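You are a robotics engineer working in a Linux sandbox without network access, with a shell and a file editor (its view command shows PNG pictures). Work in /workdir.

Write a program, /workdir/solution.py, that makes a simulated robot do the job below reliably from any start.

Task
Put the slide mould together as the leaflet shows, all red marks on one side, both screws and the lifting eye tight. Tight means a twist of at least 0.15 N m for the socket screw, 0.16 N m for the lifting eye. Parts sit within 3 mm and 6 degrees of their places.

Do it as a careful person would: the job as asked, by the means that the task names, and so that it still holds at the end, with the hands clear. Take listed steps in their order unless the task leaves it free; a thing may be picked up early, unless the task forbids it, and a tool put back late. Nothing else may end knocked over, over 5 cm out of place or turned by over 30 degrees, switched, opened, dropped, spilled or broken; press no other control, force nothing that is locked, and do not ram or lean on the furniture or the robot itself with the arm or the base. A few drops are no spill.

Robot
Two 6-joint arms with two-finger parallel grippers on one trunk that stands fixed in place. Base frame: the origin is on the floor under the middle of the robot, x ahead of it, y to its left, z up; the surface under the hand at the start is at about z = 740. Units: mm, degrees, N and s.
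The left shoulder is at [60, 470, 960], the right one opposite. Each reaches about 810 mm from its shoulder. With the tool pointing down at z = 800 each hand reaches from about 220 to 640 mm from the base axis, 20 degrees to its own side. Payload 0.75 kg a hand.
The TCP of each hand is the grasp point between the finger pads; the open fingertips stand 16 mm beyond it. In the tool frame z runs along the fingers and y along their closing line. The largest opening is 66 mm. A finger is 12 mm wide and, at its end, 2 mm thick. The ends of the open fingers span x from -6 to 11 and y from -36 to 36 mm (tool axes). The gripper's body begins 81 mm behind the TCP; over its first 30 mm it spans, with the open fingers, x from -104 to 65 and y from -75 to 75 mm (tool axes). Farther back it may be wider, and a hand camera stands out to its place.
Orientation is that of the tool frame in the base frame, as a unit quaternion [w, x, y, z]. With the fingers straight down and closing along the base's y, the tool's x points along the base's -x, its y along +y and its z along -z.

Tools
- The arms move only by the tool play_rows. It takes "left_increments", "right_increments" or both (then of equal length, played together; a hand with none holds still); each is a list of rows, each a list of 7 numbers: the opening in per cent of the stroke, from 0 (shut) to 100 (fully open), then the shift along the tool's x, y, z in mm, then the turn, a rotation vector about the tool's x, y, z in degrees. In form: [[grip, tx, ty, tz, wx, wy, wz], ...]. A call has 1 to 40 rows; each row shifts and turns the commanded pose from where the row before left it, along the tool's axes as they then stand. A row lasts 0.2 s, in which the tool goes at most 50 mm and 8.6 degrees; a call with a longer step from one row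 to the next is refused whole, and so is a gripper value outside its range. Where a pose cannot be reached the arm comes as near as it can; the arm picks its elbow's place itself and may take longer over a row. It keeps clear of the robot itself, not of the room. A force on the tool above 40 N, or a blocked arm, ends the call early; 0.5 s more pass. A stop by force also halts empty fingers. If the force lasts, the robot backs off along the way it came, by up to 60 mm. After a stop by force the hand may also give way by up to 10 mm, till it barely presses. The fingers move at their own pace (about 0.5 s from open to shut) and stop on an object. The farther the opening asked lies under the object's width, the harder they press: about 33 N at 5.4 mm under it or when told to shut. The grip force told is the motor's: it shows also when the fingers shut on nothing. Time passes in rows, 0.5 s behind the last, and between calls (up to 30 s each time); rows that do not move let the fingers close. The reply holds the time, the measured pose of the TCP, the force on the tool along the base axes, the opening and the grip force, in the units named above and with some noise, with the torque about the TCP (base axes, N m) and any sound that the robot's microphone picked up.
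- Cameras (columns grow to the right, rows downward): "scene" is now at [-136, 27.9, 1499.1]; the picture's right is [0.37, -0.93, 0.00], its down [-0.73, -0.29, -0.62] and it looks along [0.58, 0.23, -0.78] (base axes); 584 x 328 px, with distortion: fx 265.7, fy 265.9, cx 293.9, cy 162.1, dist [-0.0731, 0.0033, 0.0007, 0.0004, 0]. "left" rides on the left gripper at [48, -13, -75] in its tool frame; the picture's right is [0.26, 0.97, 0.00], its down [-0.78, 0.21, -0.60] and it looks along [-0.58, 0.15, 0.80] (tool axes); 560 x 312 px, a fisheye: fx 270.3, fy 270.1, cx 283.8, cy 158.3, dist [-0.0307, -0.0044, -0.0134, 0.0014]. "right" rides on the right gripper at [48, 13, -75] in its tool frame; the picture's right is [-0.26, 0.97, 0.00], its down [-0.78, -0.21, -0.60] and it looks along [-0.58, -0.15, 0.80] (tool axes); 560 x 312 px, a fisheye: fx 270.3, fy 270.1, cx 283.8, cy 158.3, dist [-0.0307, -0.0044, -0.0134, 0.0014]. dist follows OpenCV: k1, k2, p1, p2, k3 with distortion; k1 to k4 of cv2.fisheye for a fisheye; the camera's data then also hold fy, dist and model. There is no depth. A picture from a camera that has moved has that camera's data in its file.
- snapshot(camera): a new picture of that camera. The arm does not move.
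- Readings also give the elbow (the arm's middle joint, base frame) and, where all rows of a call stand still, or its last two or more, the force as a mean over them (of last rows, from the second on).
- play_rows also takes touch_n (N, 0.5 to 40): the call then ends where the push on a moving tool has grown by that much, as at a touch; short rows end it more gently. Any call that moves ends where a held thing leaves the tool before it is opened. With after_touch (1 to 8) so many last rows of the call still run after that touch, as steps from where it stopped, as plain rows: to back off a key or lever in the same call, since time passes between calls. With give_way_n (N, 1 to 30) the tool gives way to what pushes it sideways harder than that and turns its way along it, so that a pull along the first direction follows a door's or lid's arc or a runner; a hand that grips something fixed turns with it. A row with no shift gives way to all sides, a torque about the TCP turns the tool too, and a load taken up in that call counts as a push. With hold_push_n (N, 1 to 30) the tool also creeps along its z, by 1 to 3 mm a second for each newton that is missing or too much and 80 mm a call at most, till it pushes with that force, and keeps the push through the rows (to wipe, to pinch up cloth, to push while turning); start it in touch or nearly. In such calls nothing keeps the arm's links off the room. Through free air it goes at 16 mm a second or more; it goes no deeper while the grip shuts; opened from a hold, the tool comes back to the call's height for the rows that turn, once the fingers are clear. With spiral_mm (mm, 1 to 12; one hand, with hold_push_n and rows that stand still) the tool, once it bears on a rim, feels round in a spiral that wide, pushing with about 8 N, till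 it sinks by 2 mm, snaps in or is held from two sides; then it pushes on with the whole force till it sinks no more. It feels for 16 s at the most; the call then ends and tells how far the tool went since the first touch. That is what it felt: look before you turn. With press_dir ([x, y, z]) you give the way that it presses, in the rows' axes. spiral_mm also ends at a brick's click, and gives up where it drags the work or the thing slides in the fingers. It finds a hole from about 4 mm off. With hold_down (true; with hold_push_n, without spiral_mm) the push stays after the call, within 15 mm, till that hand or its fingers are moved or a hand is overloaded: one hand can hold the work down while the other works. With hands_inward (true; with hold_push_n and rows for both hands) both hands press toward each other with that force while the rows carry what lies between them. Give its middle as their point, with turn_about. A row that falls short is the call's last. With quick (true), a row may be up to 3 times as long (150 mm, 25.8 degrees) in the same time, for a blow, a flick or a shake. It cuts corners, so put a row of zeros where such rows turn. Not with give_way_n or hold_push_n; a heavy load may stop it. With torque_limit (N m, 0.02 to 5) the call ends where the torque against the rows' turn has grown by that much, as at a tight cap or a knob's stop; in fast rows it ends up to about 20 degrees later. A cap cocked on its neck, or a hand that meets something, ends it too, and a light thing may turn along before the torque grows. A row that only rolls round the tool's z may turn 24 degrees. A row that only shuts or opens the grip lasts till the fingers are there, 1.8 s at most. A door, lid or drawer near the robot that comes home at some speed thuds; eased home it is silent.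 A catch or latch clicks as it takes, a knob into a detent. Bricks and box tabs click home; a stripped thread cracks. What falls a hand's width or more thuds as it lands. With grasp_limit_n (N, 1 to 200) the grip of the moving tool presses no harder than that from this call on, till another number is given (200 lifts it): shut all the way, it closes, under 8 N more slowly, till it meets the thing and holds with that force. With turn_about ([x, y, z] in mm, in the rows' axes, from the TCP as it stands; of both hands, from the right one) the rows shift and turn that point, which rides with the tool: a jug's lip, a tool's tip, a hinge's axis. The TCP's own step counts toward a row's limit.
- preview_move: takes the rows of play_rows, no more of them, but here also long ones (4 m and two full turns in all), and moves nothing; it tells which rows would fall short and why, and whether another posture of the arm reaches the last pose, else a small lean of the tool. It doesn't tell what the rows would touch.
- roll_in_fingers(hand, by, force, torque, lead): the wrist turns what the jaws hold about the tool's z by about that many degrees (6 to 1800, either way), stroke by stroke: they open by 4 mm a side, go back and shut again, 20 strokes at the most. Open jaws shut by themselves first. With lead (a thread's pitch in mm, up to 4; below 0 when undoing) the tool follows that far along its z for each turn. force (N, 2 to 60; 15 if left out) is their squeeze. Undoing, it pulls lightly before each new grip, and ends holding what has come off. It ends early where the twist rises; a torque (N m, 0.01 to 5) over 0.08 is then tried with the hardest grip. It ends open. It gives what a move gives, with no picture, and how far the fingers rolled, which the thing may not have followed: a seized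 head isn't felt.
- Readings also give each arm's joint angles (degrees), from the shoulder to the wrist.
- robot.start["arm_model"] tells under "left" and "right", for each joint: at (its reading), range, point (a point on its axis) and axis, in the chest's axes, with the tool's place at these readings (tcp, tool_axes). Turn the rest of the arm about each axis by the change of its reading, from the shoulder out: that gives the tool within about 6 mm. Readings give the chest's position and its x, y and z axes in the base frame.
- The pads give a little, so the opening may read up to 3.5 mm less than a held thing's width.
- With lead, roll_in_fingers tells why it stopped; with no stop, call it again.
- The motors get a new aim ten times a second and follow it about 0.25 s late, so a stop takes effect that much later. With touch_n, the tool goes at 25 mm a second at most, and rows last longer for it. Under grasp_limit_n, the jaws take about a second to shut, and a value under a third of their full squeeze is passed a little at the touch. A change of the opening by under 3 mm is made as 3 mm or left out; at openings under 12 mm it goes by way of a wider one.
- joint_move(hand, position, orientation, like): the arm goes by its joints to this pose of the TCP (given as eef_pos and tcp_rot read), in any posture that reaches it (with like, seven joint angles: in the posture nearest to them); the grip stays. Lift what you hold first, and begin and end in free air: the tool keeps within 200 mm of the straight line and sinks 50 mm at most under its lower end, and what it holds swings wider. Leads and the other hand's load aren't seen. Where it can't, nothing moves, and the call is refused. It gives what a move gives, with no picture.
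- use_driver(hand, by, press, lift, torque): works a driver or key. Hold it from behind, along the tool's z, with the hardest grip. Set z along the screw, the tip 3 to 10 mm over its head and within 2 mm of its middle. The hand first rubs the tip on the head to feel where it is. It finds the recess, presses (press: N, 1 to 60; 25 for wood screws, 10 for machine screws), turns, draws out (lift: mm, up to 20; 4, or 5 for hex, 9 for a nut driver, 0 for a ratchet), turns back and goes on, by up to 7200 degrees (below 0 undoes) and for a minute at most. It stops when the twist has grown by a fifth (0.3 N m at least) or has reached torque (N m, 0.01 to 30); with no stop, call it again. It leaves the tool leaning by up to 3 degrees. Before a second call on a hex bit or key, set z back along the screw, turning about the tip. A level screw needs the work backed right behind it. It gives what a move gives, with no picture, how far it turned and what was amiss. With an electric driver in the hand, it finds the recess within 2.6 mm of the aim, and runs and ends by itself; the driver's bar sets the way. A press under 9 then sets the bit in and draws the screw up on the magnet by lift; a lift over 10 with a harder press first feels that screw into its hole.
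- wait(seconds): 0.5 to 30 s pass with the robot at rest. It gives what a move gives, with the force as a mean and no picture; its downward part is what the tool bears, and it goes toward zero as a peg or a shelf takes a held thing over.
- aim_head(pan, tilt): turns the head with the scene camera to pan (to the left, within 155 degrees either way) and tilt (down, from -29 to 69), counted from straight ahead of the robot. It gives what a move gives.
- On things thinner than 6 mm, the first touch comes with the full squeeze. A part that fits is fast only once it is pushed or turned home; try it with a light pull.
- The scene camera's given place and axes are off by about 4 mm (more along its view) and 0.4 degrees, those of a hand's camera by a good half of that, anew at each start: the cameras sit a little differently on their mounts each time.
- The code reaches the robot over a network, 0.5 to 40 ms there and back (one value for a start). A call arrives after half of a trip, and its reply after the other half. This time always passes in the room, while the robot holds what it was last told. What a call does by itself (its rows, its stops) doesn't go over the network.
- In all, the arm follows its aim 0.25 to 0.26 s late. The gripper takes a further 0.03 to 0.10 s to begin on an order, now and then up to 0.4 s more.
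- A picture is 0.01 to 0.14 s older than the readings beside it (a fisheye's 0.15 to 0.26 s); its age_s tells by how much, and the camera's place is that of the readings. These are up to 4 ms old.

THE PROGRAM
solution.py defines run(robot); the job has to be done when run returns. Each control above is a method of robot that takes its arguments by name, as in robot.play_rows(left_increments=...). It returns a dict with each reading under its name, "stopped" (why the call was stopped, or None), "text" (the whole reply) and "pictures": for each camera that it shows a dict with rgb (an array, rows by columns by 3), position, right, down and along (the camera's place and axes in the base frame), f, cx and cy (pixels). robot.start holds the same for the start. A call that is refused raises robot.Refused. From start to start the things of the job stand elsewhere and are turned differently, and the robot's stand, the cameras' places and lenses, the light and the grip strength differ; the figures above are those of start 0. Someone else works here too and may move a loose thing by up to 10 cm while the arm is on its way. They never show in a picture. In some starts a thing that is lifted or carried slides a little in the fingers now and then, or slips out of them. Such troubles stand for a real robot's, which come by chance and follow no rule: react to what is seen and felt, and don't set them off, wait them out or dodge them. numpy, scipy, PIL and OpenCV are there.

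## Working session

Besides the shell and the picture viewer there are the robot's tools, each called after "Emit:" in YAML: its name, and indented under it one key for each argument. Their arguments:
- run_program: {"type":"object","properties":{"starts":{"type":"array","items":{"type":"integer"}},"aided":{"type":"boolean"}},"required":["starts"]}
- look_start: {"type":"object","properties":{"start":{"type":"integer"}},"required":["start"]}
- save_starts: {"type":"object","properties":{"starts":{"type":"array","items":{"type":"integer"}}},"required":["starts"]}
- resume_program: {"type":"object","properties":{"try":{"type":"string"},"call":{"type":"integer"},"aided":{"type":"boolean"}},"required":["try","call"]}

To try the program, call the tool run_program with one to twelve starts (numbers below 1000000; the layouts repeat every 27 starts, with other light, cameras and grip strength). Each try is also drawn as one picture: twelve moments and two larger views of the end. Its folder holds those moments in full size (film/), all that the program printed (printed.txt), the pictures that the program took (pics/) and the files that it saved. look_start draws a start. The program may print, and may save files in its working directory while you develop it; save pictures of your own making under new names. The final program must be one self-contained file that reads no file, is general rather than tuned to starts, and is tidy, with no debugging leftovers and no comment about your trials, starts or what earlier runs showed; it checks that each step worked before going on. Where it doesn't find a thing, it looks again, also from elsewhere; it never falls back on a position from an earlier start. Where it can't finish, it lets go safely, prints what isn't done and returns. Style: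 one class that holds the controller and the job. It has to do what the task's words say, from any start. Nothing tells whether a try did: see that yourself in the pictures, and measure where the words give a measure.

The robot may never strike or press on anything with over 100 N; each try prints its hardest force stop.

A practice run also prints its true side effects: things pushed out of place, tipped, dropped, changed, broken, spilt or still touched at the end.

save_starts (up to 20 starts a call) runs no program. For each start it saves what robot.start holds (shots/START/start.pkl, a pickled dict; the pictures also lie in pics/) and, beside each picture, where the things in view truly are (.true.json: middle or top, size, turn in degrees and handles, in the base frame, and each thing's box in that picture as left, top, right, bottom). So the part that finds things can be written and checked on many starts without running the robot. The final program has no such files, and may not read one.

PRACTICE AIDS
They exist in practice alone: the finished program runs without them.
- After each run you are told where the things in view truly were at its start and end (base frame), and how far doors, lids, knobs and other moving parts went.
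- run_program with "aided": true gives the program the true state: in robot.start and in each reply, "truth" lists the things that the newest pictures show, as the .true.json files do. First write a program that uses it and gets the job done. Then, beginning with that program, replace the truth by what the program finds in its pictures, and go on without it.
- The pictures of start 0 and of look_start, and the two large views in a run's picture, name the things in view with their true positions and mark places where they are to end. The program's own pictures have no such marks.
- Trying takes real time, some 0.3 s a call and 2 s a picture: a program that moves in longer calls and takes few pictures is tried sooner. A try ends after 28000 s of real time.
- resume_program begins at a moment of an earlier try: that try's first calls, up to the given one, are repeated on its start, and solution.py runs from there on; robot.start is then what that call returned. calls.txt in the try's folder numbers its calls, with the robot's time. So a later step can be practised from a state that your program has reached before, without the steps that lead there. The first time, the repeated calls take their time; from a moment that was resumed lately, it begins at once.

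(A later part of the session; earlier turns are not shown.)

```bash
cd /workdir; tail -c +29001 src/f_job.py | head -c 29500
```

```text
nd)

    def locate(self, part, thorough=True):
        """Finds a part on the table: where it last was, from the head, and else by going over it with the hands."""
        tried = []

        def follow(view, area, most):
            for guess in self.guesses(view, part, area, 10):
                point = middle_of(part, guess.pose)
                near = min(np.linalg.norm((point - arm.root[:3, 3])[:2]) for arm in self.arms) < 770
                fresh = all(np.linalg.norm(point - other) > 25 for other in tried)
                if most and near and fresh and guess.score + guess.colour > 0.55 and guess.colour > part.kind.plain / 2:
                    tried.append(point)
                    most -= 1
                    if self.confirm(part, guess.pose):
                        return True
            return False

        def search(point, distance):
            try:
                view = self.look_over(self.arms, new_body(SHAPES['insert'], frame(point)), point, distance)
            except RuntimeError:
                return False
            return follow(view, square(point, distance / 2), 2)

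        if part.last is not None and search(np.r_[part.last[:2], TABLE], 300):
            return
        if not follow(self.scene, TABLE_AREA, 5) and thorough and not any(search(point, 340) for point in SWEEP):
            raise RuntimeError(f'the {part.name} is nowhere to be seen')

    def find(self, thing):
        """Finds a lost thing: in a place into which it may have dropped, or else on the table."""
        for home in sorted(thing.homes, key=lambda home: np.linalg.norm(carry(home.on.pose, home.place[:3, 3]) - thing.last)):
            if np.linalg.norm((carry(home.on.pose, home.place[:3, 3]) - thing.last)[:2]) < 120:
                self.lodge(thing, home)
                if self.inspect(thing):
                    return
                thing.on = thing.seat = thing.pose = None
        self.survey()
        if thing.pose is None:
            self.locate(thing)
            self.chart()

    # ------------------------------------------------------------ taking and putting

    def plan(self, part, seat):
        """The next hop of a part on its way to its seat. Where the way is risky, more places on the table are tried."""
        kind, room = part.kind, self.room(part)
        goal = self.base.pose @ seat.place
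        on_rib = part.name == 'washer' and part.on is self.rack and part.place[2, 3] > self.rack.kind.deck + 4
        routes = []
        for spacing in (30, 10):
            stations = [new_station(spins_of(part.pose, spacing // 2) if kind.round else [part.pose], part.seat)]
            stations += stations_for(kind, part.pose, self.arms, room, spacing)
            if part.name == 'eye':
                stations += [new_station([pose], EYE_STAND) for pose in spins_of(self.base.pose @ EYE_STAND.place)]
            stations.append(new_station(spins_of(goal, spacing // 2) if seat.spins else [goal], seat))
            routes += [route for route in best_routes(kind, self.arms, room, stations) if (route.grasp.short > 0) == on_rib]
            if any(route.cost < RISKY for route in routes):
                break
        if not routes:
            raise RuntimeError(f'there is no way to take the {part.name} to its place')
        route = min(routes, key=lambda route: route.cost + 12 * part.tried.count((route.arm.name, route.number)))
        self.note_route(part, route)  #D
        return route

    def come_down(self, arm, part, grasp, tool):
        """Lowers the open fingers round a part, and does it again if they come to rest too far off."""
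        for _ in range(3):
            self.line(arm, raised(tool, -3.5 if grasp.floor == 0 else 0), 6, free=grasp.floor != 0)
            error = tool[:3, :3].T @ (self.tool(arm) - tool)[:3, 3]
            height = (self.tool(arm) - tool)[2, 3]
            self.log('  at grasp', error, height)  #D
            if abs(error[0]) < 2.5 and (-1.8 < height < 2.2 or part.kind.large or grasp.floor == 0 and height < 1):
                break
            self.line(arm, raised(tool, 14), 5)
        else:
            self.line(arm, tool, 5, free=False)
        if (self.tool(arm) - tool)[2, 3] > 3.5:
            raise RuntimeError(f'the fingers did not get down to the {part.name}')
        if grasp.floor == 0:
            self.sync(arm)

    def take(self, part, route):
        """Picks a part up. Gives False if it has been moved, so that the plan no longer holds."""
        arm, grasp = route.arm, route.grasp
        spin, planned = inverse(part.pose) @ route.start, route.start @ grasp.pose
        top = carry(route.start, part.kind.points)[:, 2].max()
        clear = max(25, top - carry(planned, TIPS)[:, 2].min() + 9)
        arm.opening = grasp.opening
        backs = [(90, 0, -95), (60, 0, -130), (0, 0, -100)] if part.kind.large else [(0, 0, -HOVER), (30, 0, -HOVER - 20)]
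        offers = [moved(planned, (*back, 0, 0, 0)) for back in backs] + [raised(planned, HOVER + 25), raised(planned, 150)]
        offers += viewpoints(arm, middle_of(part), 220 if part.kind.large else 150, (0, 20, -20, 40), (0, 80, -80))
        offers = [offer for offer in offers if angle_between(carry(offer, arm.mount[:3, 3]) - middle_of(part), Z) < 58]
        part.tried.append((arm.name, route.number))
        before, view = part.pose, self.look_at([arm], lambda arm: offers, [part])
        close = self.keep_up_with(view, arm, part.on or part)
        if part.on and not (close and self.sight(view, part)) and not self.inspect(part):
            self.uproot(part)
            raise RuntimeError(f'the {part.name} is not where it was')
        if part.kind.round and abs(before[2, 2]) > 0.9:
            spin = frame(axes=part.pose[:3, :3].T @ route.start[:3, :3])
        tool = part.pose @ spin @ grasp.pose
        if np.linalg.norm(tool[:3, 3] - planned[:3, 3]) > 12 or np.linalg.norm(step_between(planned, tool)[3:]) > 12:
            part.tried.clear()
            return False
        if np.linalg.norm((self.tool(arm) - tool)[:2, 3]) > 12 or np.linalg.norm(step_between(self.tool(arm), tool)[3:]) > 12:
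            self.travel(arm, raised(tool, max(clear, min(70, 0.8 * (self.tool(arm) - tool)[2, 3]))))
        self.line(arm, raised(tool, clear), 10)
        view = self.look(arm)
        seen = self.track(view, part.on or part, widely=False) and (not part.on or self.sight(view, part))
        if not seen and close and len(part.tried) < 2:
            return False
        self.seize(part, route, part.pose @ spin)
        part.tried.clear()
        return True

    def seize(self, part, route, pose):
        """Shuts the fingers on the part under them, lifts it, and sees how it hangs."""
        arm, grasp = route.arm, route.grasp
        self.come_down(arm, part, grasp, pose @ grasp.pose)
        width = self.grip(arm, 0)
        self.log('  shut', width, 'of', grasp.width)  #D
        if not (-2.5 if part.name == 'insert' else -4) < width - grasp.width < 2.5:
            self.grip(arm, grasp.opening)
            raise RuntimeError(f'the fingers did not close on the {part.name} as they should')
        offset = carry(inverse(self.tool(arm)) @ pose @ grasp.pose, grasp.middle) - grasp.middle
        arm.hold = arm.gripped = frame(offset * (1, 0, 1)) @ inverse(grasp.held)
        arm.part, arm.route, arm.grasp, arm.bumped = part, route, grasp, False
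        height, on_table = lift_from(part.seat), part.on is None
        self.uproot(part)
        part.stuck, part.turned = False, 0.0
        arm.load = load_of(part.kind, arm.hold)
        if part.kind.mass > 0.5 and on_table:
            self.draw_in(arm)
        foot = self.tool(arm)
        self.rise(arm, height)
        self.check_grip(arm)
        if not self.weigh_up(self.look(arm), arm) and part.kind.large:
            arm.load = None
            self.line(arm, foot, 4, free=False)
            self.grip(arm, grasp.opening)
            self.miss(arm)

    def draw_in(self, arm):
        """Slides a gripped part over the table to where the shoulder can lift it."""
        tool = self.tool(arm)
        shift = best_slide(arm, self.room(), tool)
        self.log('  strain', strain(arm, tool, arm.load), 'slide', shift)  #D
        if shift.any():
            load, arm.load = arm.load, None
            try:
                self.line(arm, shifted(tool, shift), 6, free=False)
            finally:
                arm.load = load if arm.part else None
            self.log('  slid', (self.tool(arm) - tool)[:3, 3], strain(arm, self.tool(arm), load))  #D

    def check_grip(self, arm):
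        if self.reading(arm, 'opening') < 0.4 * arm.grasp.width:
            self.miss(arm)

    def let_go(self, arm, pose, seat=None):
        """Opens the fingers on a part that has come to rest at a pose, and rises clear of it."""
        part, grasp = arm.part, arm.grasp
        top = carry(pose, part.kind.points)[:, 2].max() - carry(self.tool(arm), TIPS)[:, 2].min()
        arm.part = arm.load = None
        if seat:
            self.lodge(part, Record(on=self.base, place=inverse(self.base.pose) @ pose, seat=seat))
        else:
            self.settle(part, pose)
        self.grip(arm, grasp.width + 4 if seat and seat.tight else grasp.opening)
        self.rise(arm, max(45, top + 15))

    def set_down(self, arm, pose):
        """Puts the held part on the table."""
        tool = raised(pose @ inverse(arm.hold), arm.grasp.short)
        self.travel(arm, raised(tool, 30))
        self.check_grip(arm)
        self.line(arm, raised(tool, 12), 8)
        arm.load = None
        tall = carry(tool, TIPS)[:, 2].min() > TABLE + 12 and not arm.part.kind.large
        for depth in (-3, -7, -11, -15) if tall else [0.5 if arm.grasp.short else -1.5]:
            self.line(arm, raised(tool, depth), 4, free=False)
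            if (self.tool(arm) - tool)[2, 3] > depth + 2:
                break
        shift = (self.tool(arm) @ arm.hold - pose)[:3, 3]
        self.log('  set down', shift)  #D
        self.let_go(arm, shifted(pose, shift * (1, 1, 0)))

    def lay_down(self, arm):
        """Lowers the held part till it rests on whatever is under it, and lets go."""
        tool, arm.load = self.tool(arm), None
        height = headroom(self.room().near, tool @ arm.hold, arm.part.kind.points)
        self.line(arm, raised(tool, -height - 3), 5, free=False, touch_n=8)
        self.let_go(arm, self.tool(arm) @ arm.hold)

    def line_up(self, arm, seat, place):
        """Brings the held part just over its seat, by sight. Gives the pose that it is to come to."""
        part = arm.part
        above = raised(self.base.pose @ place @ inverse(arm.hold), seat.entry + 18)
        ahead, aside = unit(above[:3, 0] * (1, 1, 0)), unit(above[:3, 1] * (1, 1, 0))
        steps = [100 * ahead, 110 * aside, -110 * aside, 70 * ahead + 70 * aside, 70 * ahead - 70 * aside]
        offers = [shifted(above, step + 12 * Z) for step in steps]
        if not part.name.endswith('plate'):
            offers = [above, raised(above, 15), raised(above, 35), shifted(above, 40 * ahead + 30 * Z)]
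        if strain(arm, above, arm.load) > LIFTABLE - 0.5:
            lowest = max(solve(arm, raised(above, 12))[0][1], self.joints(arm)[1] + arm.zeros[1]) + 0.3
            offers = [raised(offer, height) for height in (0, 25, 50, 75) for offer in offers + [shifted(above, -110 * ahead)]]
            offers = [offer for offer in offers if solve(arm, within_reach(arm, offer))[0][1] < lowest]
        before = self.base.pose
        view = self.look_at([arm], lambda arm: offers, [self.base] + self.riders(self.base))
        self.check_grip(arm)
        self.weigh_up(view, arm)
        close = self.keep_up_with(view, arm, self.base)
        goal = self.base.pose @ place
        if not close or np.linalg.norm((self.base.pose - before)[:2, 3]) > 15:
            if not np.isfinite(grasp_costs(arm, self.room(), goal[None], arm.grasp, seat, True)[0]):
                raise RuntimeError('the base has been moved')
            self.travel(arm, raised(goal @ inverse(arm.hold), seat.entry + 30))
            self.track(self.look(arm), self.base, widely=False)
            goal = self.base.pose @ place
        if np.linalg.norm((self.tool(arm) @ arm.hold - goal)[:2, 3]) > 12:
            self.line(arm, raised(goal @ inverse(arm.hold), seat.entry + 30), 12)
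            self.line(arm, raised(goal @ inverse(arm.hold), seat.entry + 14), 8)
            self.weigh_up(self.look(arm), arm)
        return goal

    def close_in(self, arm, tool, within):
        """Comes down to a pose in free air, and again with a corrected aim till it is within so many mm sideways."""
        aim = tool
        for again in range(4):
            if again:
                self.line(arm, raised(aim, 12), 6)
            self.line(arm, aim, 4)
            error = (self.tool(arm) - tool)[:3, 3] * (1, 1, 0)
            self.log('  closing in', error)  #D
            if np.linalg.norm(error) < within:
                break
            aim = shifted(aim, -0.6 * error.clip(-4, 4))

    def lower(self, arm, seat, goal, searching):
        """Lowers the held part into its seat; tells whether it got there. searching: it feels for the way at the rim."""
        part, tool, last = arm.part, goal @ inverse(arm.hold), max(seat.short, arm.grasp.short)
        if solve(arm, tool)[1] < 1:
            raise RuntimeError(f'the {part.name} cannot be put in as it now hangs')
        if not seat.entry:
            self.close_in(arm, raised(tool, last + 0.8), 0.6)
            return True
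        self.close_in(arm, raised(tool, seat.entry + 3), 1.0 if part.kind.large else 0.6)
        self.log('  over seat', step_between(goal, self.tool(arm) @ arm.hold))  #D
        arm.bumped, lag, load = True, self.joints(arm) - arm.aim, arm.load
        for depth in [*np.arange(seat.entry - 6, last + 2, -10), last]:
            final, at_rim = depth == last, (self.tool(arm) - tool)[2, 3] > seat.entry - 2
            if final and not last and part.kind.large:
                arm.load = lag = None
            if lag is None:
                self.line(arm, raised(tool, depth - 2.5 * (final and not last)), 3, free=False)
            else:
                self.sink(arm, tool[2, 3] + min(depth, seat.entry - 6) - 1.5 * (final and not last), lag)
            gap = (self.tool(arm) - tool)[:3, 3]
            self.log('  lowered to', depth, gap, self.reading(arm, 'ft_force'))  #D
            limit = min(depth + 3.5, seat.entry - 2.2)
            if final and part.name == 'core':
                limit = 2.2
                if gap[2] > 1:
                    corners = [carry(goal, (x, y, -2.5)) - goal[:3, 3] for x, y in RUB]
                    self.glide(arm, joint_path(arm, [shifted(tool, corner) for corner in corners]), free=False)
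            elif gap[2] > limit and (searching or not at_rim):
                self.seek(arm, 8)
                lag = None
            gap = (self.tool(arm) - tool)[:3, 3]
            self.log('  then', gap)  #D
            if gap[2] > limit or np.hypot(*gap[:2]) > 6:
                arm.load = load
                return False
            if gap[2] < last + 1:
                break
            tool = shifted(tool, gap * (1, 1, 0))
        return part.name not in ('pin', 'screw', 'eye') or self.stands(arm, seat, goal)

    def stands(self, arm, seat, goal):
        """Looks whether a long part is upright in its hole, and has not just given way in the fingers."""
        self.weigh_up(self.look(arm), arm)
        pose = self.tool(arm) @ arm.hold
        gap = (pose - goal)[:3, 3]
        self.log('  stands', gap, angle_between(pose[:3, 2], Z))  #D
        return angle_between(pose[:3, 2], Z) < 7 and np.hypot(*gap[:2]) < 5 and gap[2] < max(3, seat.entry - 8)

    def put_in(self, arm, seat, pose):
        """Puts the held part into a seat on the base. The eye gets its first turn there, so that it stands."""
        part, place = arm.part, inverse(self.base.pose) @ pose
        part.homes.append(Record(on=self.base, place=place, seat=seat))
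        for ahead, aside, searching in PECKS[-3:] if part.kind.large else PECKS:
            if seat.spins and solve(arm, self.base.pose @ place @ inverse(arm.hold))[1] < 6:
                places = spins_of(place)
                tools = self.base.pose @ places @ inverse(arm.hold)
                place = places[tool_costs(arm, self.room(), tools, arm.grasp.snug, lift_from(seat), seat.tight).argmin()]
            goal = self.line_up(arm, seat, place)
            peck = turn(Z * heading(self.tool(arm)[:3, 1])) @ (aside, ahead, 0)
            if self.lower(arm, seat, shifted(goal, peck), searching):
                break
            self.rise(arm, max(15, seat.entry + 18 - (self.tool(arm) @ arm.hold - goal)[2, 3]))
        else:
            raise RuntimeError(f'the {part.name} does not go in')
        if seat.thread and part.name == 'eye':
            start = self.tool(arm)
            foot = (goal[:3, 3] + carry(start, arm.hold[:3, 3])) / 2
            self.glide(arm, first_stroke(arm, self.room(), raised(start, -2), foot), free=False)
            part.turned = -turn_of(self.tool(arm) @ inverse(start))[2] % 360
            self.log('  first stroke', part.turned, (self.tool(arm) @ arm.hold - goal)[:3, 3])  #D
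            goal = goal @ flat(0, 0, 0, -part.turned)
        self.let_go(arm, goal, seat)

    # ------------------------------------------------------------ tightening, pressing and checking

    def tighten(self, part):
        """Turns a screw or the eye, which stands in its thread, stroke by stroke till it is tight."""
        seat, room, eye = part.seat, self.room(part), part.name == 'eye'
        foot = carry(self.base.pose, seat.place[:3, 3])
        plans = [plan for plan in (strokes_at(arm, room, foot, eye) for arm in self.arms) if plan]
        if not plans:
            raise RuntimeError(f'there is no room to turn the {part.name}')
        strokes = min(plans, key=lambda plan: plan.cost)
        arm, facing_now, shift = strokes.arm, heading(part.pose[:3, 1]), np.zeros(3)
        self.log('STROKES', arm.name, strokes.cost, strokes.lean, len(strokes.poses))  #D

        def next_stroke():
            poses = [shifted(pose, shift + Z * max(0, strokes.fall - part.turned / 360 * PITCH)) for pose in strokes.poses]
            askew = [abs((heading(pose[:3, 1]) - facing_now + 90) % 180 - 90) * eye for pose in poses[:-4]]
            return poses[next((index for index, angle in enumerate(askew) if angle < 5.5), int(np.argmin(askew))):]

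        arm.opening = strokes.opening + 6
        self.travel(arm, raised(next_stroke()[0], 40))
        if not self.track(self.look(arm), self.base, widely=False):
            self.keep_up_with(self.look(arm), arm, self.base)
            raise RuntimeError('the base has been moved')
        shift = (carry(self.base.pose, seat.place[:3, 3]) - foot) * (1, 1, 0)
        self.line(arm, next_stroke()[0], 6, free=False)
        full, stops = 360 * seat.thread / PITCH, 0
        for _ in range(int(2 * full / (10 * len(strokes.poses))) + 8):
            poses = next_stroke()
            self.grip(arm, strokes.opening)
            self.glide(arm, way_back(arm, self.tool(arm), poses), free=False)
            width = self.grip(arm, 0)
            if not -4 < width - strokes.width < 3:
                raise RuntimeError(f'the fingers lost the {part.name} while turning it')
            start = self.joints(arm)
            stop = self.glide(arm, joint_path(arm, poses[1:]), free=False, torque_limit=TWIST)
            angle = sweep_of(arm, start, self.joints(arm))
            part.turned += angle
            facing_now = heading(self.tool(arm)[:3, 1])
            self.note_stroke(arm, part, part.turned, angle, width, stop, poses)  #D
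            stops = stops + 1 if stop and angle < 15 else 0
            if stops == 2:
                break
        else:
            raise RuntimeError(f'the {part.name} does not get tight')
        self.grip(arm, strokes.opening)
        self.rise(arm, 45)
        part.place = seat.place @ flat(0, 0, -seat.thread, facing_now - 90 - yaw_of(self.base.pose))
        self.settle(self.base, self.base.pose)

    def press(self, part):
        """Pushes a part down with the tips of the shut fingers. Gives how far over its seat it is felt to be then."""
        home = self.base.pose @ part.seat.place
        tools = np.array([pose @ new_grasp((0, 0, 0), 0, lean, 0, 0, depth=0).pose
                          for lean in (0, -15, 15, -30, 30) for pose in spins_of(frame(carry(home, part.kind.crown)))])
        room, offers = self.room(part), []
        for arm in self.arms:
            turns = np.array([np.linalg.norm(step_between(self.tool(arm), tool)[3:]) for tool in tools])
            costs = tool_costs(arm, room, raised_all(tools, 2), finger_points(0), 30)
            costs += turns / 60 + 8 * (1 + tools[:, 2, 2]) + 2 * arm.parked
            offers.append((costs.min(), arm, tools[costs.argmin()]))
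        cost, arm, tool = min(offers, key=lambda offer: offer[0])
        height = (part.pose - home)[2, 3]
        if np.isfinite(cost):
            arm.opening = 0
            self.travel(arm, raised(tool, max(0, height) + 25))
            self.line(arm, raised(tool, max(0, height) + 10), 5)
            self.line(arm, raised(tool, -12), 3, free=False)
            self.log('  pressed', (self.tool(arm) - tool)[:3, 3], self.reading(arm, 'ft_force'))  #D
            height = (self.tool(arm) - tool)[2, 3]
            self.line(arm, raised(tool, height + 10), 4, free=False)
            self.line(arm, raised(tool, height + 45), 10)
            arm.opening = 40
        return height

    def finish(self, part):
        """Sees to it that a part in its seat is home there and tight; else it is stuck, and has to be put in anew."""
        def height():
            if not self.inspect(part, felt=part.name == 'washer'):
                self.uproot(part)
                raise RuntimeError(f'the {part.name} is not in its place')
            ends = part.kind.points if part.kind.large else [(0, 0, 0)]
            return (carry(part.place, ends) - carry(seat.place, ends))[:, 2].max() - 0.7 * part.kind.large

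        seat, allowed = part.seat, 2.5
        gap = height()
        if part.name == 'washer':
            gap, allowed = np.linalg.norm((part.place - seat.place)[:2, 3]), 1.6
        elif seat.thread and gap < 4:
            self.tighten(part)
            gap = height() + seat.thread
            allowed = 4.5 if part.turned / 360 * PITCH > seat.thread - 1.2 else 2
        elif gap > 2 or part.name.endswith('plug'):
            gap = self.press(part)
            gap = min(gap, height())
        part.done, part.stuck = gap < allowed, gap > allowed and part.turned < 360
        if part.done:
            part.place = seat.place @ flat(0, 0, -seat.thread, yaw_of(part.place) * seat.spins)
            self.settle(self.base, self.base.pose)
        self.note_done(part, gap)  #D

    # ------------------------------------------------------------ the whole job

    def hop(self, part, seat):
        """Takes a part one hop toward its seat; once it is seen to be home there, it is done."""
        route = next((arm.route for arm in self.arms if arm.part is part), None)
        if not route:
            for thing in [self.base] + [home.on for home in part.homes] + [part.on, part]:
                if thing and thing.pose is None:
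                    self.find(thing)
            if part.seat is not seat or part.stuck:
                if part.kind.mass > 0.5:
                    self.survey()
                route = self.plan(part, seat)
                if not self.take(part, route):
                    return
        if route and route.seat:
            self.put_in(route.arm, route.seat, route.end)
        elif route:
            self.set_down(route.arm, route.end)
        if part.seat is seat:
            self.finish(part)

    def recover(self):
        """Puts down what a hand still holds, where there is room and strength for that, and lifts the hands clear."""
        for arm in self.arms:
            if arm.part:
                self.check_grip(arm)
                kind, room = arm.part.kind, self.room()
                arm.load = load_of(kind, arm.hold)
                self.rise(arm, 20)
                tool, out = self.tool(arm), distance_from(arm.root[:3, 3])
                least = out(tool[None, :3, 3])[0] - 30 if strain(arm, tool, arm.load) > LIFTABLE + 0.3 else 0
                stations = table_stations(kind, room, kind.rests, [distance_from(tool[:3, 3])])
                if carry(arm.route.start, kind.points)[:, 2].min() < TABLE + 2 and kind.large:
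                    stations.append(new_station([arm.route.start], cost=4))
                offers = [(cost + station.cost, pose) for station in stations if out(station.poses[:1, :3, 3])[0] > least
                          for cost, pose in zip(grasp_costs(arm, room, station.poses, arm.grasp, None, True), station.poses)]
                cost, pose = min(offers, key=lambda offer: offer[0], default=(np.inf, None))
                if np.isfinite(cost):
                    self.set_down(arm, pose)
            elif not arm.parked:
                self.grip(arm, max(arm.opening, min(STROKE, self.reading(arm, 'opening') + 6)))
                self.rise(arm, 50)

    def assemble(self, name, seat):
        """Brings a part of that name into its seat, by as many hops and tries as it takes."""
        def remoteness(part):
            return min(np.linalg.norm((part.pose - arm.root)[:2, 3]) for arm in self.arms) if part.pose is not None else 999

        part = min((thing for thing in self.things if thing.name == name and not thing.done), key=remoteness)
        trouble = None
        for _ in range(TRIES):
            try:
                if trouble:
                    self.recover()
                trouble = None
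                self.hop(part, seat)
            except (RuntimeError, self.robot.Refused) as error:
                trouble = error
                self.log('TROUBLE', trouble)  #D
            if part.done:
                return
        raise RuntimeError(trouble or f'the {name} could not be put in its place')

    def get_ready(self):
        self.call('aim_head', pan=5, tilt=55)
        self.survey()
        self.calibrate_arms()
        self.survey()
        for name in ('insert', 'bush', 'eye'):
            self.locate(self.thing(name), thorough=False)
        self.chart()
        self.note_world()  #D

    def leave_off(self):
        """Lets go of whatever is held, and takes both hands clear."""
        for _ in range(3):
            try:
                self.recover()
                for arm in self.arms:
                    if arm.part:
                        self.lay_down(arm)
                    self.park(arm)
                return
            except (RuntimeError, self.robot.Refused) as trouble:
                print(f'While taking the hands clear: {trouble}.')

    def run(self):
        steps = list(STEPS)
        try:
            self.get_ready()
            while steps:
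                self.assemble(*steps[0])
                steps.pop(0)
            print('The mould is put together.')
        except (RuntimeError, self.robot.Refused) as trouble:
            print(f'Stopped: {trouble}. Not done: {", ".join(name for name, _ in steps)}.')
        self.leave_off()


def run(robot):
    MouldJob(robot).run()
```

```bash
cd /workdir; tail -c +58501 src/f_job.py
```

```text
(no output)
```

```bash
cd /workdir; cat src/e_plan.py | head -c 29500
```

```text
# ---------------------------------------------------------------- parts and how to hold them

PAD = 3.5
TIPS = np.array([(-1.4, 0, 16), (8.7, 0, 16)])
HOVER = 72.0
HOP_COST = 7.0
HAND_CORNERS = np.array([(x, side * y, z) for side in (1, -1) for x, y, z in (
    (16, 75, -81), (-16, 75, -81), (61, 18, -85), (56, 0, -72), (38, 45, -81), (-45, 45, -95), (-104, 25, -99),
    (-104, 25, -122))])


def finger_points(opening):
    """Points on the outside of both fingers, in the tool frame."""
    blade = [(x, opening / 2 + y, 16 - up) for up in (0, 3, 7, 13, 22, 36, 58)
             for x in np.linspace(-1.4 - 0.35 * up, 8.7 + 0.19 * up, 3 + up // 12) for y in (0, 1 + 0.42 * up)]
    knuckle = [(x, opening / 2 + 25, z) for x, z in ((28, -50), (0, -60), (-33, -70))]
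    return np.vstack([np.array(blade + knuckle) * (1, side, 1) for side in (1, -1)])


def body_points():
    """Points on the gripper's body, camera and wrist, in the tool frame."""
    rail = [(x, y, z) for x in (-18, 18) for y in np.linspace(-76, 76, 9) for z in (-80, -110)]
    tail = [(x, y, np.interp(x, (-105, -45, -18), (-97, -93, -80))) for x in np.linspace(-105, -30, 5) for y in (-27, 0, 27)]
    camera = [(x, y, z) for x, z in ((42, -72), (58, -71), (66, -88), (75, -130)) for y in (-30, 0, 30)]
    return np.vstack([HAND_CORNERS, rail, tail, camera] + [lifted(circle(0, 0, 50, 8), z) for z in (-160, -220)])


def new_grasp(point, azimuth, lean, width, floor=None, play=14, cost=0.0, depth=4.0, pad=PAD):
    """A pose of the tool in a part's frame: the pads meet at point, or with their tips at the height floor.

    The tool leans about its closing line. play is how much wider than the part the jaws open.
    held is the tool's pose once the part hangs in the fingers."""
    axes = turn(Z * azimuth) @ turn(-Y * lean) @ DOWN
    pose = frame(np.array(point, float) - axes @ (pad, 0, 16 - depth), axes)
    if floor is not None:
        pose = raised(pose, floor - carry(pose, TIPS)[:, 2].min())
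    opening = min(STROKE, width + play)
    return Record(pose=pose, held=pose, width=width, opening=opening, cost=cost, floor=floor, rough=False,
                  short=max(0, -(floor or 0)), middle=np.array([pad, 0, 16 - depth]),
                  fingers=np.vstack([finger_points(opening), finger_points(width)[::3]]),
                  snug=finger_points(width + 4))


def upright_grasps(point, width, floor, scale, most, azimuths=(0,), cost=0.0, leans=None, **options):
    """Grasps from above with leans up to most; the risk of a lean grows with its square over scale."""
    return [new_grasp((*point, 0), azimuth, lean, width, floor, cost=cost + (lean / scale) ** 2, **options)
            for azimuth in azimuths for lean in leans or range(-most, most + 1, 6)]


def lying_grasps(height, width, azimuths=(0,), leans=(-130, -110, -90, -70, -50, 50, 70, 90, 110, 130), cost=30.0,
                 **options):
    """Grasps across a part that lies on its side."""
    return [new_grasp((0, 0, height), azimuth, lean, width, cost=cost, **options)
            for azimuth in azimuths for lean in leans]


def rough(grasps):
    """The same grasps, marked as too unsure to put a part into its seat with."""
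    return [Record(**{**vars(grasp), 'rough': True}) for grasp in grasps]


def off_centre(grasps, aside, cost):
    """The same grasps with the jaws set aside along their closing line, so that they draw the part to them as they shut."""
    return [Record(**{**vars(grasp), 'pose': grasp.pose @ frame(aside * Y), 'cost': grasp.cost + cost}) for grasp in grasps]


def wall_grasps(side):
    """Grasps on a long wall of the cavity plate, whose weight will wedge it askew between the fingers.

    The best are set askew from the start; the others keep the hand farther in over the plate."""
    wall = frame((3.5, 43.7 * side, 13))
    askew = shifted(wall, 1.5 * side * Y) @ frame(axes=turn(Z * 6 * side) @ turn(-X * 7 * side)) @ inverse(wall)
    droop = wall @ frame(axes=turn(-X * 2 * side)) @ inverse(wall)
    grasps = []
    for grasp, wide in zip(*(upright_grasps(wall[:2, 3], 34.5, 1, 5, 18, (0, 180), play=play) for play in (14, 32))):
        pose = askew @ grasp.pose
        grasp.pose = raised(pose, 0.6 - carry(pose, grasp.fingers)[:, 2].min())
        grasp.held = wide.held = droop @ grasp.pose
        grasp.cost += 2 * (pose[0, 0] < 0)
        grasps += [grasp] + off_centre([wide], -12 * side * np.sign(pose[1, 1]), 6 + 2 * (pose[0, 0] < 0))
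    return grasps


def on_side(height, angle, middle):
    """The pose on the table of a part that lies on its side."""
    return frame((0, 0, height), turn(X * angle)) @ frame((0, 0, -middle))


def make_kinds():
    """Each kind of part: its colour, mass, grasps and the ways in which it can rest on the table."""
    kinds = {}

    def add(name, colour, grasps=(), rests=(np.eye(4),), round_=False, mass=0.0):
        shape = SHAPES[name]
        points = np.vstack([solid.points for solid in shape.solids])
        kinds[name] = Record(name=name, shape=shape, colour=colour, grasps=grasps, rests=rests, round=round_,
                             mass=mass, marks=[marks_of(shape, colour, rest) for rest in rests],
                             points=points, middle=(points.min(0) + points.max(0)) / 2, large=np.ptp(points[:, 0]) > 100,
                             rim=np.vstack([points, shape.edges[::4, :3]]), crown=Z * points[:, 2].max(), deck=0, sure=0.5, plain=0.3)

    both, upright = (0, 180), np.eye(4)
    add('base', 'grey')
    add('rack', 'any')
    across = upright_grasps((-5, 0), 52, 1.2, 7, 30, both)
    add('insert', 'light', across + off_centre(across, 4.5, 6) + off_centre(across, -4.5, 6)
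        + upright_grasps((-65.4, 0), 17.3, 1.5, 14, 30, (90, 270), 12, play=10), mass=0.15)
    add('core', 'yellow', upright_grasps((0, 0), 42, 3, 9, 24, both, play=17)
        + rough(upright_grasps((0, 0), 42, 1.5, 9, 0, both, leans=(-48, -42, -36, -30, 30, 36, 42, 48), play=17))
        + upright_grasps((0, 0), 42, 1.5, 9, 0, both, 40, (-36, -30, 30, 36), play=17), mass=0.68)
    add('top plate', 'light', upright_grasps((3, 0), 56, 13.5, 8, 24, both), mass=1.08)
    add('cavity plate', 'light', wall_grasps(1) + wall_grasps(-1), mass=1.39)
    add('pin', 'any', upright_grasps((0, 0), 12, 28, 9, 42) + upright_grasps((0, 0), 12, 44, 9, 0, cost=3, leans=range(-42, 43, 14))
        + rough(lying_grasps(36, 12, depth=2)),
        (upright, on_side(6, 90, 30)), True)
    add('screw', 'dark', upright_grasps((0, 0), 13, 45.5, 8, 30) + lying_grasps(49, 13, depth=2),
        (upright, on_side(5.4, 86.8, 25)), True)
    add('washer', 'grey', upright_grasps((0, 0), 16, -2.5, 8, 30) + upright_grasps((0, 0), 16, 0, 4, 24, cost=2),
        round_=True)
    for name, colour, width in (('size plug', 'yellow', 18), ('date plug', 'red', 14)):
        add(name, colour, upright_grasps((0, 0), width, 6.2, 7, 24, cost=1) + upright_grasps((0, 0), width, 2, 9, 30)
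            + rough(lying_grasps(7, width, depth=2)), (upright, on_side(width / 2, 90, 5)), True)
    add('bush', 'dark', upright_grasps((0, 0), 24, 14, 10, 60) + rough(lying_grasps(19, 24)),
        (upright, on_side(12, 90, 15), on_side(12.75, 180, 12.75)), True)
    fallen = on_side(8, 101, 26)
    add('eye', 'grey', upright_grasps((0, 0), 7.6, 37, 12, 30, both, play=22)
        + lying_grasps(33, 36, (270,), range(51, 152, 10), 0, depth=5)
        + lying_grasps(33, 36, (90,), range(-151, -50, 10), 0, depth=5), (fallen,))
    for angle in range(-15, 200, 15):
        tube = carry(fallen, (13.2 * np.cos(np.radians(angle)), 0, 33 + 13.2 * np.sin(np.radians(angle))))
        for grasp in upright_grasps(tube[:2], 9.4, max(0.5, tube[2] - 5), 14, 0, (90 - angle, 270 - angle), 3,
                                    (-24, -12, 0, 12, 24, 34, 41, 45, 49), play=11):
            grasp.pose = grasp.held = inverse(fallen) @ grasp.pose
            kinds['eye'].grasps.append(grasp)

    for kind in kinds.values():
        kind.slack = (2, 1, 2, 4, 5, 2) if kind.large else (2, 1, 2, 1, 3, 0)
    kinds['eye'].slack, kinds['washer'].slack = (2, 1, 0.7, 4, 2, 3), (2, 1, 0.3, 0.5, 1, 0)
    kinds['rack'].deck = 22
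    for name, height in (('base', 25), ('cavity plate', 26), ('top plate', 12)):
        kinds[name].deck = height
        kinds[name].marks[0].append(('red', 0.3, lifted(np.linspace((-76, -54), (-44, -54), 8), height)))
    kinds['base'].marks[0].append(('light', -0.3, kinds['base'].marks[0][0][2][:20]))
    kinds['cavity plate'].marks[0].append(('grey', -0.4, lifted(np.linspace((-50, 0), (50, 0), 10), 20)))
    kinds['cavity plate'].crown = np.array([0, 44, 26])
    kinds['core'].crown[0] = DOME[0]
    kinds['core'].plain = 0.15
    kinds['eye'].sure = 0.4
    ring, hole, rim = (carry(fallen, np.insert(circle(0, 33, radius, 16), 1, 0, 1)) for radius in (14, 5, 24))
    stem = carry(fallen, [(0, 0, 2), (0, 0, 5), (0, 0, 8), (-7, 0, 13), (7, 0, 13)])
    beside = np.vstack([rim[:11], rim[14:], carry(fallen, [(-11, 0, 2), (11, 0, 2), (0, 0, -6)])])
    kinds['eye'].marks = [[('grey', 0.65, ring), ('grey', 0.35, stem), ('grey', -0.2, hole), ('grey', -0.4, beside),
                           ('grey', -0.6, lifted(circle(0, 0, 37), 4))]]
    kinds['washer'].marks[0][0] = ('grey', 1.0, lifted(circle(0, 0, 6.1), 1.6))
    kinds['washer'].marks[0].append(('grey', -0.3, lifted(circle(0, 0, 1.5, 5), 0)))
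    kinds['rack'].marks = [[('dark', 0.2, np.array([(25, 0, 22), (75, 0, 22)]))]]
    return kinds


def new_seat(x, y, z, entry, short=0.0, spins=False, tight=False, thread=0.0):
    """A part's place on the base. It first meets the rim entry above that place, and is let go short above it.

    spins: it may face any way. tight: the jaws have little room. thread: how far it is screwed in from there."""
    return Record(place=frame((x, y, z)), entry=entry, short=short, spins=spins, tight=tight, thread=thread)


KINDS = make_kinds()
BODY_POINTS = body_points()
RACKED = ([('pin', (x, 50, 4)) for x in (-75, -25, 25, 75)] + [('screw', (x, 0, 4)) for x in (-75, -25)]
          + [('washer', (x, -52, 30)) for x in (-75, -25)] + [('size plug', (25, -50, 22)), ('date plug', (75, -50, 22))])
STEPS = ([('insert', new_seat(0, 0, 25, 8)), ('size plug', new_seat(-49, 0, 25, 9, 4, True)),
          ('date plug', new_seat(18, 0, 25, 9, 4, True))]
         + [('pin', new_seat(x, y, 5, 20, 0, True)) for x, y in PIN_HOLES]
         + [('cavity plate', new_seat(0, 0, 25, 43, 6)), ('core', new_seat(0, 0, 42, 6.5, tight=True)),
            ('top plate', new_seat(0, 0, 51, 17)), ('eye', new_seat(*EYE_HOLE, 57.5, 5.5, 0, True, thread=5.5)),
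            ('bush', new_seat(*BUSH_HOLE, 52, 11, 0, True))]
         + [('washer', new_seat(x, y, 63, 0, 0.7, True)) for x, y in SCREW_HOLES]
         + [('screw', new_seat(x, y, 24, 40.6, 0, True, thread=4.4)) for x, y in SCREW_HOLES])
EYE_STAND = new_seat(*BUSH_HOLE, 52, 11, 0, True)

# ---------------------------------------------------------------- room

CELL = 2.0
MAP_X, MAP_Y = np.arange(0, 900, CELL), np.arange(-700, 850, CELL)
SWEEP = [np.array([x, y, TABLE]) for y in (-250, -50, 150, 350, 520) for x in (310, 530)]


def disc(diameter):
    cells = 2 * int(round(diameter / CELL / 2)) + 1
    return cv2.getStructuringElement(cv2.MORPH_ELLIPSE, (cells, cells))


def cells_of(points):
    return (np.clip(np.round((points[..., 0] - MAP_X[0]) / CELL), 0, len(MAP_X) - 1).astype(int),
            np.clip(np.round((points[..., 1] - MAP_Y[0]) / CELL), 0, len(MAP_Y) - 1).astype(int))


def outline_of(points):
    return cv2.convexHull(np.c_[cells_of(points)[::-1]].astype(np.int32))


def table_map(view, known):
    """What the scene picture shows besides the table and known bodies: wide areas, and all that needs a wide berth."""
    strange = sample(view, view.colours['any'] * uncovered(view, known), grid(MAP_X, MAP_Y, TABLE + 4)) > 0.5
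    strange = strange.astype(np.uint8)
    for body in known:
        cv2.fillConvexPoly(strange, outline_of(carry(body.pose, body.kind.points)), 0)
    wide = cv2.morphologyEx(cv2.morphologyEx(strange, cv2.MORPH_CLOSE, disc(8)), cv2.MORPH_OPEN, disc(56))
    front = cv2.dilate(wide * (MAP_X < 270)[:, None], disc(8)) > 0
    strange[front & ~np.roll(front, -16, 0)] = 0
    return wide > 0, strange > 0


def back_wall(wide):
    """Heights over the table of the leaflets, which lean back from where the bare table ends."""
    behind = wide & (np.cumsum(~wide & (MAP_X > TRUNK_FRONT)[:, None], 0) * CELL > 175)
    behind = cv2.morphologyEx(np.maximum.accumulate(behind, 0).astype(np.uint8), cv2.MORPH_OPEN, np.ones((1, 61)))
    return np.minimum(270, np.cumsum(behind, 0) * CELL * 1.5 + 10 * behind)


def heights_of(bodies, wall):
    """A height map of the leaflets and some bodies."""
    tops = (TABLE + wall).astype(np.float32)
    for body in bodies:
        for solid in body.shape.solids:
            points = carry(body.pose, solid.points)
            layer = np.zeros_like(tops)
            cv2.fillConvexPoly(layer, outline_of(points), points[:, 2].max())
            np.maximum(tops, layer, out=tops)
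    return tops


def new_room(bodies, wall, clutter):
    """Height maps of all that stands about, grown a little (near), more (wide) and much (far).

    free tells how far each place is from anything, known or not."""
    tops = heights_of(bodies, wall)
    taken = (tops > TABLE + 0.5) | (cv2.dilate(clutter.astype(np.uint8), np.ones((31, 31))) > 0)
    return Record(near=cv2.dilate(tops, disc(4)), wide=cv2.dilate(tops, disc(12)), far=cv2.dilate(tops, np.ones((21, 21))),
                  free=cv2.distanceTransform((~taken).astype(np.uint8), cv2.DIST_L2, 3).clip(0, 500) * CELL)


def headroom(tops, poses, points):
    """For each pose, how high the lowest of the points is over a height map."""
    there = spread_over(poses, points)
    return (there[..., 2] - tops[cells_of(there)]).min(-1)


def trunk_gap(arm, poses, points):
    """For each pose of the tool, how far the hand and the points keep from the trunk, truly and as the robot reckons."""
    gaps = np.full(len(poses), 50.0)
    near = (poses[:, 0, 3] < TRUNK_FRONT + 220) & (poses[:, 2, 3] < TRUNK_TOP + 100)
    if near.any():
        there = spread_over(np.array([poses[near], as_read(arm, poses[near])]), np.vstack([points, HAND_CORNERS]))
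        true, read = np.maximum(there[..., 0] - TRUNK_FRONT, there[..., 2] - TRUNK_TOP).min(-1)
        gaps[near] = np.minimum(true + 4, read)
    return gaps


def clearance(arm, room, poses, points):
    """For each pose of the tool, how far the hand and the points keep from all that stands about."""
    return np.minimum(headroom(room.wide, poses, np.vstack([points, BODY_POINTS])), trunk_gap(arm, poses, points) + 4)


def posture_costs(arm, tools):
    """How awkward each pose of the tool is for an arm; infinite where it is out of reach."""
    joints, spare = solve(arm, tools)
    cost = (4 * ramp(spare, 30, 6) + 3 * ramp(joints[..., 4], 35, 15) + 3 * ramp(np.abs(joints[..., 3]), 70, 160)
            + np.abs(joints[..., 5]) / 180 + 3 * ramp(np.abs(joints[..., 5]), 145, 165))
    good = (spare > 5) & (joints[..., 4] > 15) & (joints[..., 4] < 119) & (np.abs(joints[..., [3, 5]]) < 165).all(-1)
    return np.where(good, cost, np.inf)


def tool_costs(arm, room, tools, fingers, rise, tight=False):
    """The risk of having the tool at each of many poses, from which it must be able to rise."""
    costs = np.where(tools[:, 2, 2] < -0.4, posture_costs(arm, tools), np.inf)
    reached = np.flatnonzero(np.isfinite(costs))
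    tools = tools[reached]
    sunk = -headroom(room.near, tools, fingers) - (6 if tight else 0)
    gap, trunk = headroom(room.wide, tools, BODY_POINTS), trunk_gap(arm, tools, fingers[::2])
    bad = (spread_over(tools, fingers)[..., 2].min(-1) < TABLE - 0.6) | (sunk > 4.5) | (gap < -3)
    bad |= (solve(arm, raised_all(tools, rise))[1] < 3) | (trunk < 0)
    extra = (4 * np.clip(sunk - 0.6, 0, None) + 2 * (headroom(room.wide, tools, fingers) < -0.6)
             + 3 * np.clip(5 - gap, 0, None) + 2 * (headroom(room.far, tools, BODY_POINTS) < 10)
             + 3 * ramp(trunk, 16, 6) + 10 * ramp(trunk, 6, 0))
    costs[reached] += np.where(bad, np.inf, extra)
    return costs


def grasp_costs(arm, room, poses, grasp, seat, putting):
    """The risk of taking or putting a part with a grasp at each of many poses, on the table or in a seat."""
    if putting and seat and (grasp.rough or seat.thread and (grasp.floor is None or grasp.floor < 30)):
        return np.full(len(poses), np.inf)
    tools = poses @ (grasp.held if putting else grasp.pose)
    tools[:, 2, 3] += max(seat.short if seat else 0, grasp.short) if putting else 0
    tight = bool(seat and seat.tight)
    costs = tool_costs(arm, room, tools, grasp.snug if tight else grasp.fingers, lift_from(seat), tight)
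    return costs + 6 * ramp(solve(arm, tools)[1], 25, 6) if putting and seat else costs


def lift_from(seat):
    """How far a part is lifted straight up from its seat, or from the table."""
    return max(45, seat.entry + 25 if seat else 0)


def spins_of(pose, step=15):
    return np.array([pose @ flat(0, 0, 0, angle) for angle in range(0, 360, step)])


def new_station(poses, seat=None, cost=0.0):
    """A place for a part, with all the poses that are as good as each other there."""
    return Record(poses=np.array(poses), seat=seat, cost=cost)


def table_stations(kind, room, rests, remotenesses, spacing=30):
    """Free places on the table where a part can be put down on its way: the best by each measure of remoteness."""
    places = grid(np.arange(240, 560, spacing / 2), np.arange(-400, 640, spacing / 2), TABLE).reshape(-1, 3)
    free = room.free[cells_of(places)]
    narrow = np.ptp(kind.points[:, 1]) / 2
    places, free = places[free > narrow + 7], free[free > narrow + 7]
    chosen, left = [], np.ones(len(places), bool)
    for remoteness in remotenesses:
        most = len(chosen) + 12600 / spacing ** 2
        for index in np.argsort(remoteness(places) - 1.5 * np.minimum(free, narrow + 40)):
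            if len(chosen) < most and left[index]:
                chosen.append(places[index])
                left &= np.linalg.norm(places - places[index], axis=1) > spacing - 2
    stations = []
    for rest in rests:
        spinning = kind.round and abs(rest[2, 2]) > 0.9
        for place in chosen:
            for yaw in [0] if spinning else range(0, 360, 15):
                pose = flat(*place, yaw) @ rest
                gap = room.free[cells_of(carry(pose, kind.rim))].min()
                if gap > 6:
                    poses = spins_of(pose, 15 if spinning else 90) if kind.round else [pose]
                    stations.append(new_station(poses, cost=4 * ramp(gap, 35, 6)))
    return stations


def distance_from(*points, least=0):
    """A measure of remoteness: how far places are from the farthest of some points, or least if that is more."""
    return lambda places: np.max([np.linalg.norm(places[:, :2] - point[:2], axis=1) for point in points], 0).clip(least)


def stations_for(kind, pose, arms, room, spacing):
    """Where a part may be put down: between the arms, or a plate near where it lies; the core by the left arm, too."""
    left, right = (arm.root[:3, 3] for arm in arms)
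    if kind.name.endswith('plate'):
        return table_stations(kind, room, kind.rests, [distance_from(pose[:3, 3])], spacing)
    further = [distance_from(left, right + 140 * Y), distance_from(left, least=380)] if kind.name == 'core' else []
    return table_stations(kind, room, kind.rests[:1], [distance_from(left, right, least=450), *further], spacing)


def load_of(kind, hold):
    return Record(place=carry(hold, kind.middle), mass=kind.mass)


def slides_of(room, rim):
    """The shifts over the table for which a part with this rim has room."""
    shifts = np.array([[turn(Z * angle) @ X * length for length in range(10, 160, 10)] for angle in range(0, 360, 15)])
    gaps = room.free[cells_of(shifts[:, :, None] + rim)].min(-1)
    return shifts[np.minimum.accumulate(gaps, 1) >= min(6, room.free[cells_of(rim)].min())]


def best_slide(arm, room, tool):
    """The shift over the table that best eases the lifting of the part which the tool has just gripped."""
    shifts = np.vstack([0 * Z, slides_of(room, carry(tool @ arm.hold, arm.part.kind.rim))])
    tools = np.array([shifted(tool, shift) for shift in shifts])
    costs = np.maximum(strain(arm, tools, arm.load), LIFTABLE - 0.7) + np.linalg.norm(shifts, axis=1) / 500
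    costs[1:] += tool_costs(arm, room, tools[1:], arm.grasp.snug, 45) / 30
    return shifts[costs.argmin()]


def slide_relief(kind, room, station, arm):
    """About how much strain (N m) sliding a part from a station can take off an arm's shoulder."""
    pose = station.poses[0]
    inward = unit((arm.root - pose)[:3, 3] * (1, 1, 0))
    return 0 if station.seat else 0.02 * np.max(slides_of(room, carry(pose, kind.rim)) @ inward, initial=0)


def best_routes(kind, arms, room, stations):
    """For each arm and grasp that can take a part at the first station, the first hop on its least risky way to the last."""
    options = [(arm, number, grasp) for arm in arms for number, grasp in enumerate(kind.grasps)]
    costs = np.full((len(stations), len(options)), np.inf)
    choice = np.zeros(costs.shape, int)
    groups = {}
    for index, station in enumerate(stations):
        groups.setdefault((index > 0, id(station.seat), len(station.poses)), []).append(index)
    for members in groups.values():
        poses = np.concatenate([stations[index].poses for index in members])
        for column, (arm, _, grasp) in enumerate(options):
            table = grasp_costs(arm, room, poses, grasp, stations[members[0]].seat, members[0] > 0)
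            table = table.reshape(len(members), -1)
            costs[members, column], choice[members, column] = table.min(1), table.argmin(1)
    fee = np.array([HOP_COST + grasp.cost for _, _, grasp in options])
    leaving = costs.copy()
    leaving[1:, [grasp.short > 0 for _, _, grasp in options]] = np.inf
    relief = {arm.name: slide_relief(kind, room, stations[0], arm) for arm in arms}
    for column, (arm, _, grasp) in enumerate(options if kind.mass > 0.5 else []):
        tools = np.array([station.poses[index] for station, index in zip(stations, choice[:, column])]) @ grasp.held
        torques = strain(arm, tools, load_of(kind, inverse(grasp.held)))
        torques[0] -= relief[arm.name]
        leaving[:, column] += 5 * ramp(torques, LIFTABLE - 1, LIFTABLE) + 50 * ramp(torques, LIFTABLE, LIFTABLE + 2)
    remaining = np.full(len(stations), np.inf)
    for _ in range(5):
        remaining[0], remaining[-1] = np.inf, 0
        arrivals = costs + (remaining + [station.cost for station in stations])[:, None]
        totals = leaving + fee + arrivals.min(0)
        remaining = totals.min(1)
    return [Record(arm=arm, number=number, grasp=grasp, cost=totals[0, column], seat=stations[end].seat,
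                   start=stations[0].poses[choice[0, column]], end=stations[end].poses[choice[end, column]])
            for column, ((arm, number, grasp), end) in enumerate(zip(options, arrivals.argmin(0)))
            if np.isfinite(totals[0, column])]


# ---------------------------------------------------------------- ways through the air


def bulk(arm):
    """Points, in the tool frame, on the fingers and on what they hold."""
    held = [carry(arm.hold, arm.part.kind.points[::1 + len(arm.part.kind.points) // 200])] if arm.part else []
    return np.vstack([finger_points(arm.opening_read if arm.part else arm.opening)[::2]] + held)


def way_to(arm, room, start, end):
    """Joint angles for a way from one pose of the tool to another: up, across and down again."""
    points = bulk(arm)
    far = np.linalg.norm((start - end)[:2, 3]) > 130
    heavy = bool(arm.load and arm.load.mass > 0.5)
    wanted = 35 if arm.part and arm.part.kind.large else 14
    best = None
    for level in (80, 110, 140, 180, 230) if far else (0, 40, 80, 110, 140, 180):
        ends = [within_reach(arm, raised(pose, max(0, TABLE + level - carry(pose, points)[:, 2].min())), 8)
                if carry(pose, points)[:, 2].min() < TABLE + level - 3 else pose for pose in (start, end)]
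        joints, spare = solve(arm, np.array(ends), 5)
        if spare.min() < 0:
            continue
        change = joints[1] - joints[0]
        count = int(np.abs(change * (1, 1, 1, 0.7, 0.7, 0.6)).max() / (2.2 if heavy else 3.6)) + 2
        share = (0.5 - 0.5 * np.cos(np.linspace(0, np.pi, count + 1)))[1:, None]
        for lead in (0, 1, -1):
            across = joints[0] + change * (share + lead * share * (1 - share) * (1, -1, -1, 0, -1, 0))
            gaps = clearance(arm, room, np.array(ends + [pose_at(arm, angles) for angles in across]), points)
            gap = min(gaps[2:].min() - min(wanted, gaps[:2].min() - 4), 0) - 0.01 * max(0, wanted - gaps[:2].min()) * far
            if best is None or gap > best[0]:
                best = gap, ends, across
        if best[0] == 0:
            break
    if best is None:
        raise RuntimeError(f'the {arm.name} arm cannot reach there')
    _, ends, across = best
    up = [joint_path(arm, straight(arm, start, ends[0], 18))] if ends[0] is not start else []
    down = [joint_path(arm, straight(arm, ends[1], end, 18))] if ends[1] is not end else []
    return np.vstack(up + [across] + down)


def longest_run(costs, most):
    """First and last index of the cheapest stretch of finite costs, at most so long; longer is much better."""
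    best = (np.inf, 0, 0)
    for first in range(len(costs)):
        for last in range(first + 3, min(len(costs), first + most + 1)):
            stretch = costs[first:last + 1]
            best = min(best, (stretch.max() / 2 + stretch.mean() + 90 / (last - first), first, last))
    return best


def strokes_at(arm, room, foot, eye):
    """Poses of the tool, ten degrees apart and clockwise, for a stroke on a screw or the eye that starts at foot.

    They are at the height for its last turns; fall is how much higher they are for its first.
    On a screw the closing line stays level. The eye's round bar lets the tool roll about a leaning axis."""
    radial = heading(foot - arm.root[:3, 3])
    opening, best = (48 if eye else 19), None
    for lean in range(0, 37, 6) if eye else range(-36, 37, 6):
        if eye:
            leaning = turn(Z * radial) @ turn(-Y * lean) @ DOWN
            turns = [leaning @ turn(Z * roll) for roll in range(-180, 181, 10)]
            poses = np.array([frame(foot + 41.5 * Z - axes @ (2.5, 0, 6), axes) for axes in turns])
        else:
            hold = new_grasp((0, 0, 0), 0, lean, 13, 43.3).pose
            poses = np.array([flat(*foot, radial - angle) @ hold for angle in range(-180, 181, 10)])
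        cost, first, last = longest_run(tool_costs(arm, room, poses, finger_points(opening), 20), 19 if eye else 15)
        if eye and last - first < 19:
            continue
        if np.isfinite(cost) and (best is None or cost + (lean / 9) ** 2 < best.cost):
            best = Record(arm=arm, cost=cost + (lean / 9) ** 2, poses=poses[first:last + 1], opening=opening, lean=lean,
                          width=7.6 if eye else 13, fall=4.5 if eye else 2.5)
    return best


def first_stroke(arm, room, start, foot):
    """Joint angles that turn a firmly held part clockwise about its own upright axis, as far as there is room."""
    poses = np.array([flat(*foot, -angle) @ frame(-foot) @ start for angle in range(0, 181, 10)])
    joints, spare = solve(arm, poses)
    good = (spare > 4) & (headroom(room.near, poses, BODY_POINTS) > 2) & (np.abs(joints[:, 5] - joints[0, 5]) < 200)
    good &= np.abs(joints[:, 5] - arm.zeros[5]) < 167
    return joints[:max(1, np.argmin(np.r_[good, False]))]


def way_back(arm, start, poses):
    """Joint angles that take the open fingers back along a stroke, to its first pose."""
    joints = joint_path(arm, poses)
    here = joint_path(arm, [start])[0]
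    nearest = np.abs(joints[:, 5] - here[5]).argmin()
    count = int(np.abs(joints[nearest] - here).max() / 8) + 1
    middle = carry(poses[nearest], (PAD, 0, 12))
    lead_in = [pose_at(arm, here + (joints[nearest] - here) * (index + 1) / count) for index in range(count)]
    lead_in = [shifted(pose, middle - carry(pose, (PAD, 0, 12))) for pose in lead_in[:-1]]
    return np.vstack(([joint_path(arm, lead_in)] if lead_in else []) + [joints[nearest::-1]])


def sweep_of(arm, start, end):
    """By how many degrees the tool has turned clockwise, seen from above, between two sets of joint angles."""
    headings = [heading(pose_at(arm, start + (end - start) * share)[:3, 1]) for share in np.linspace(0, 1, 6)]
    return -sum((b - a + 180) % 360 - 180 for a, b in zip(headings, headings[1:]))
```

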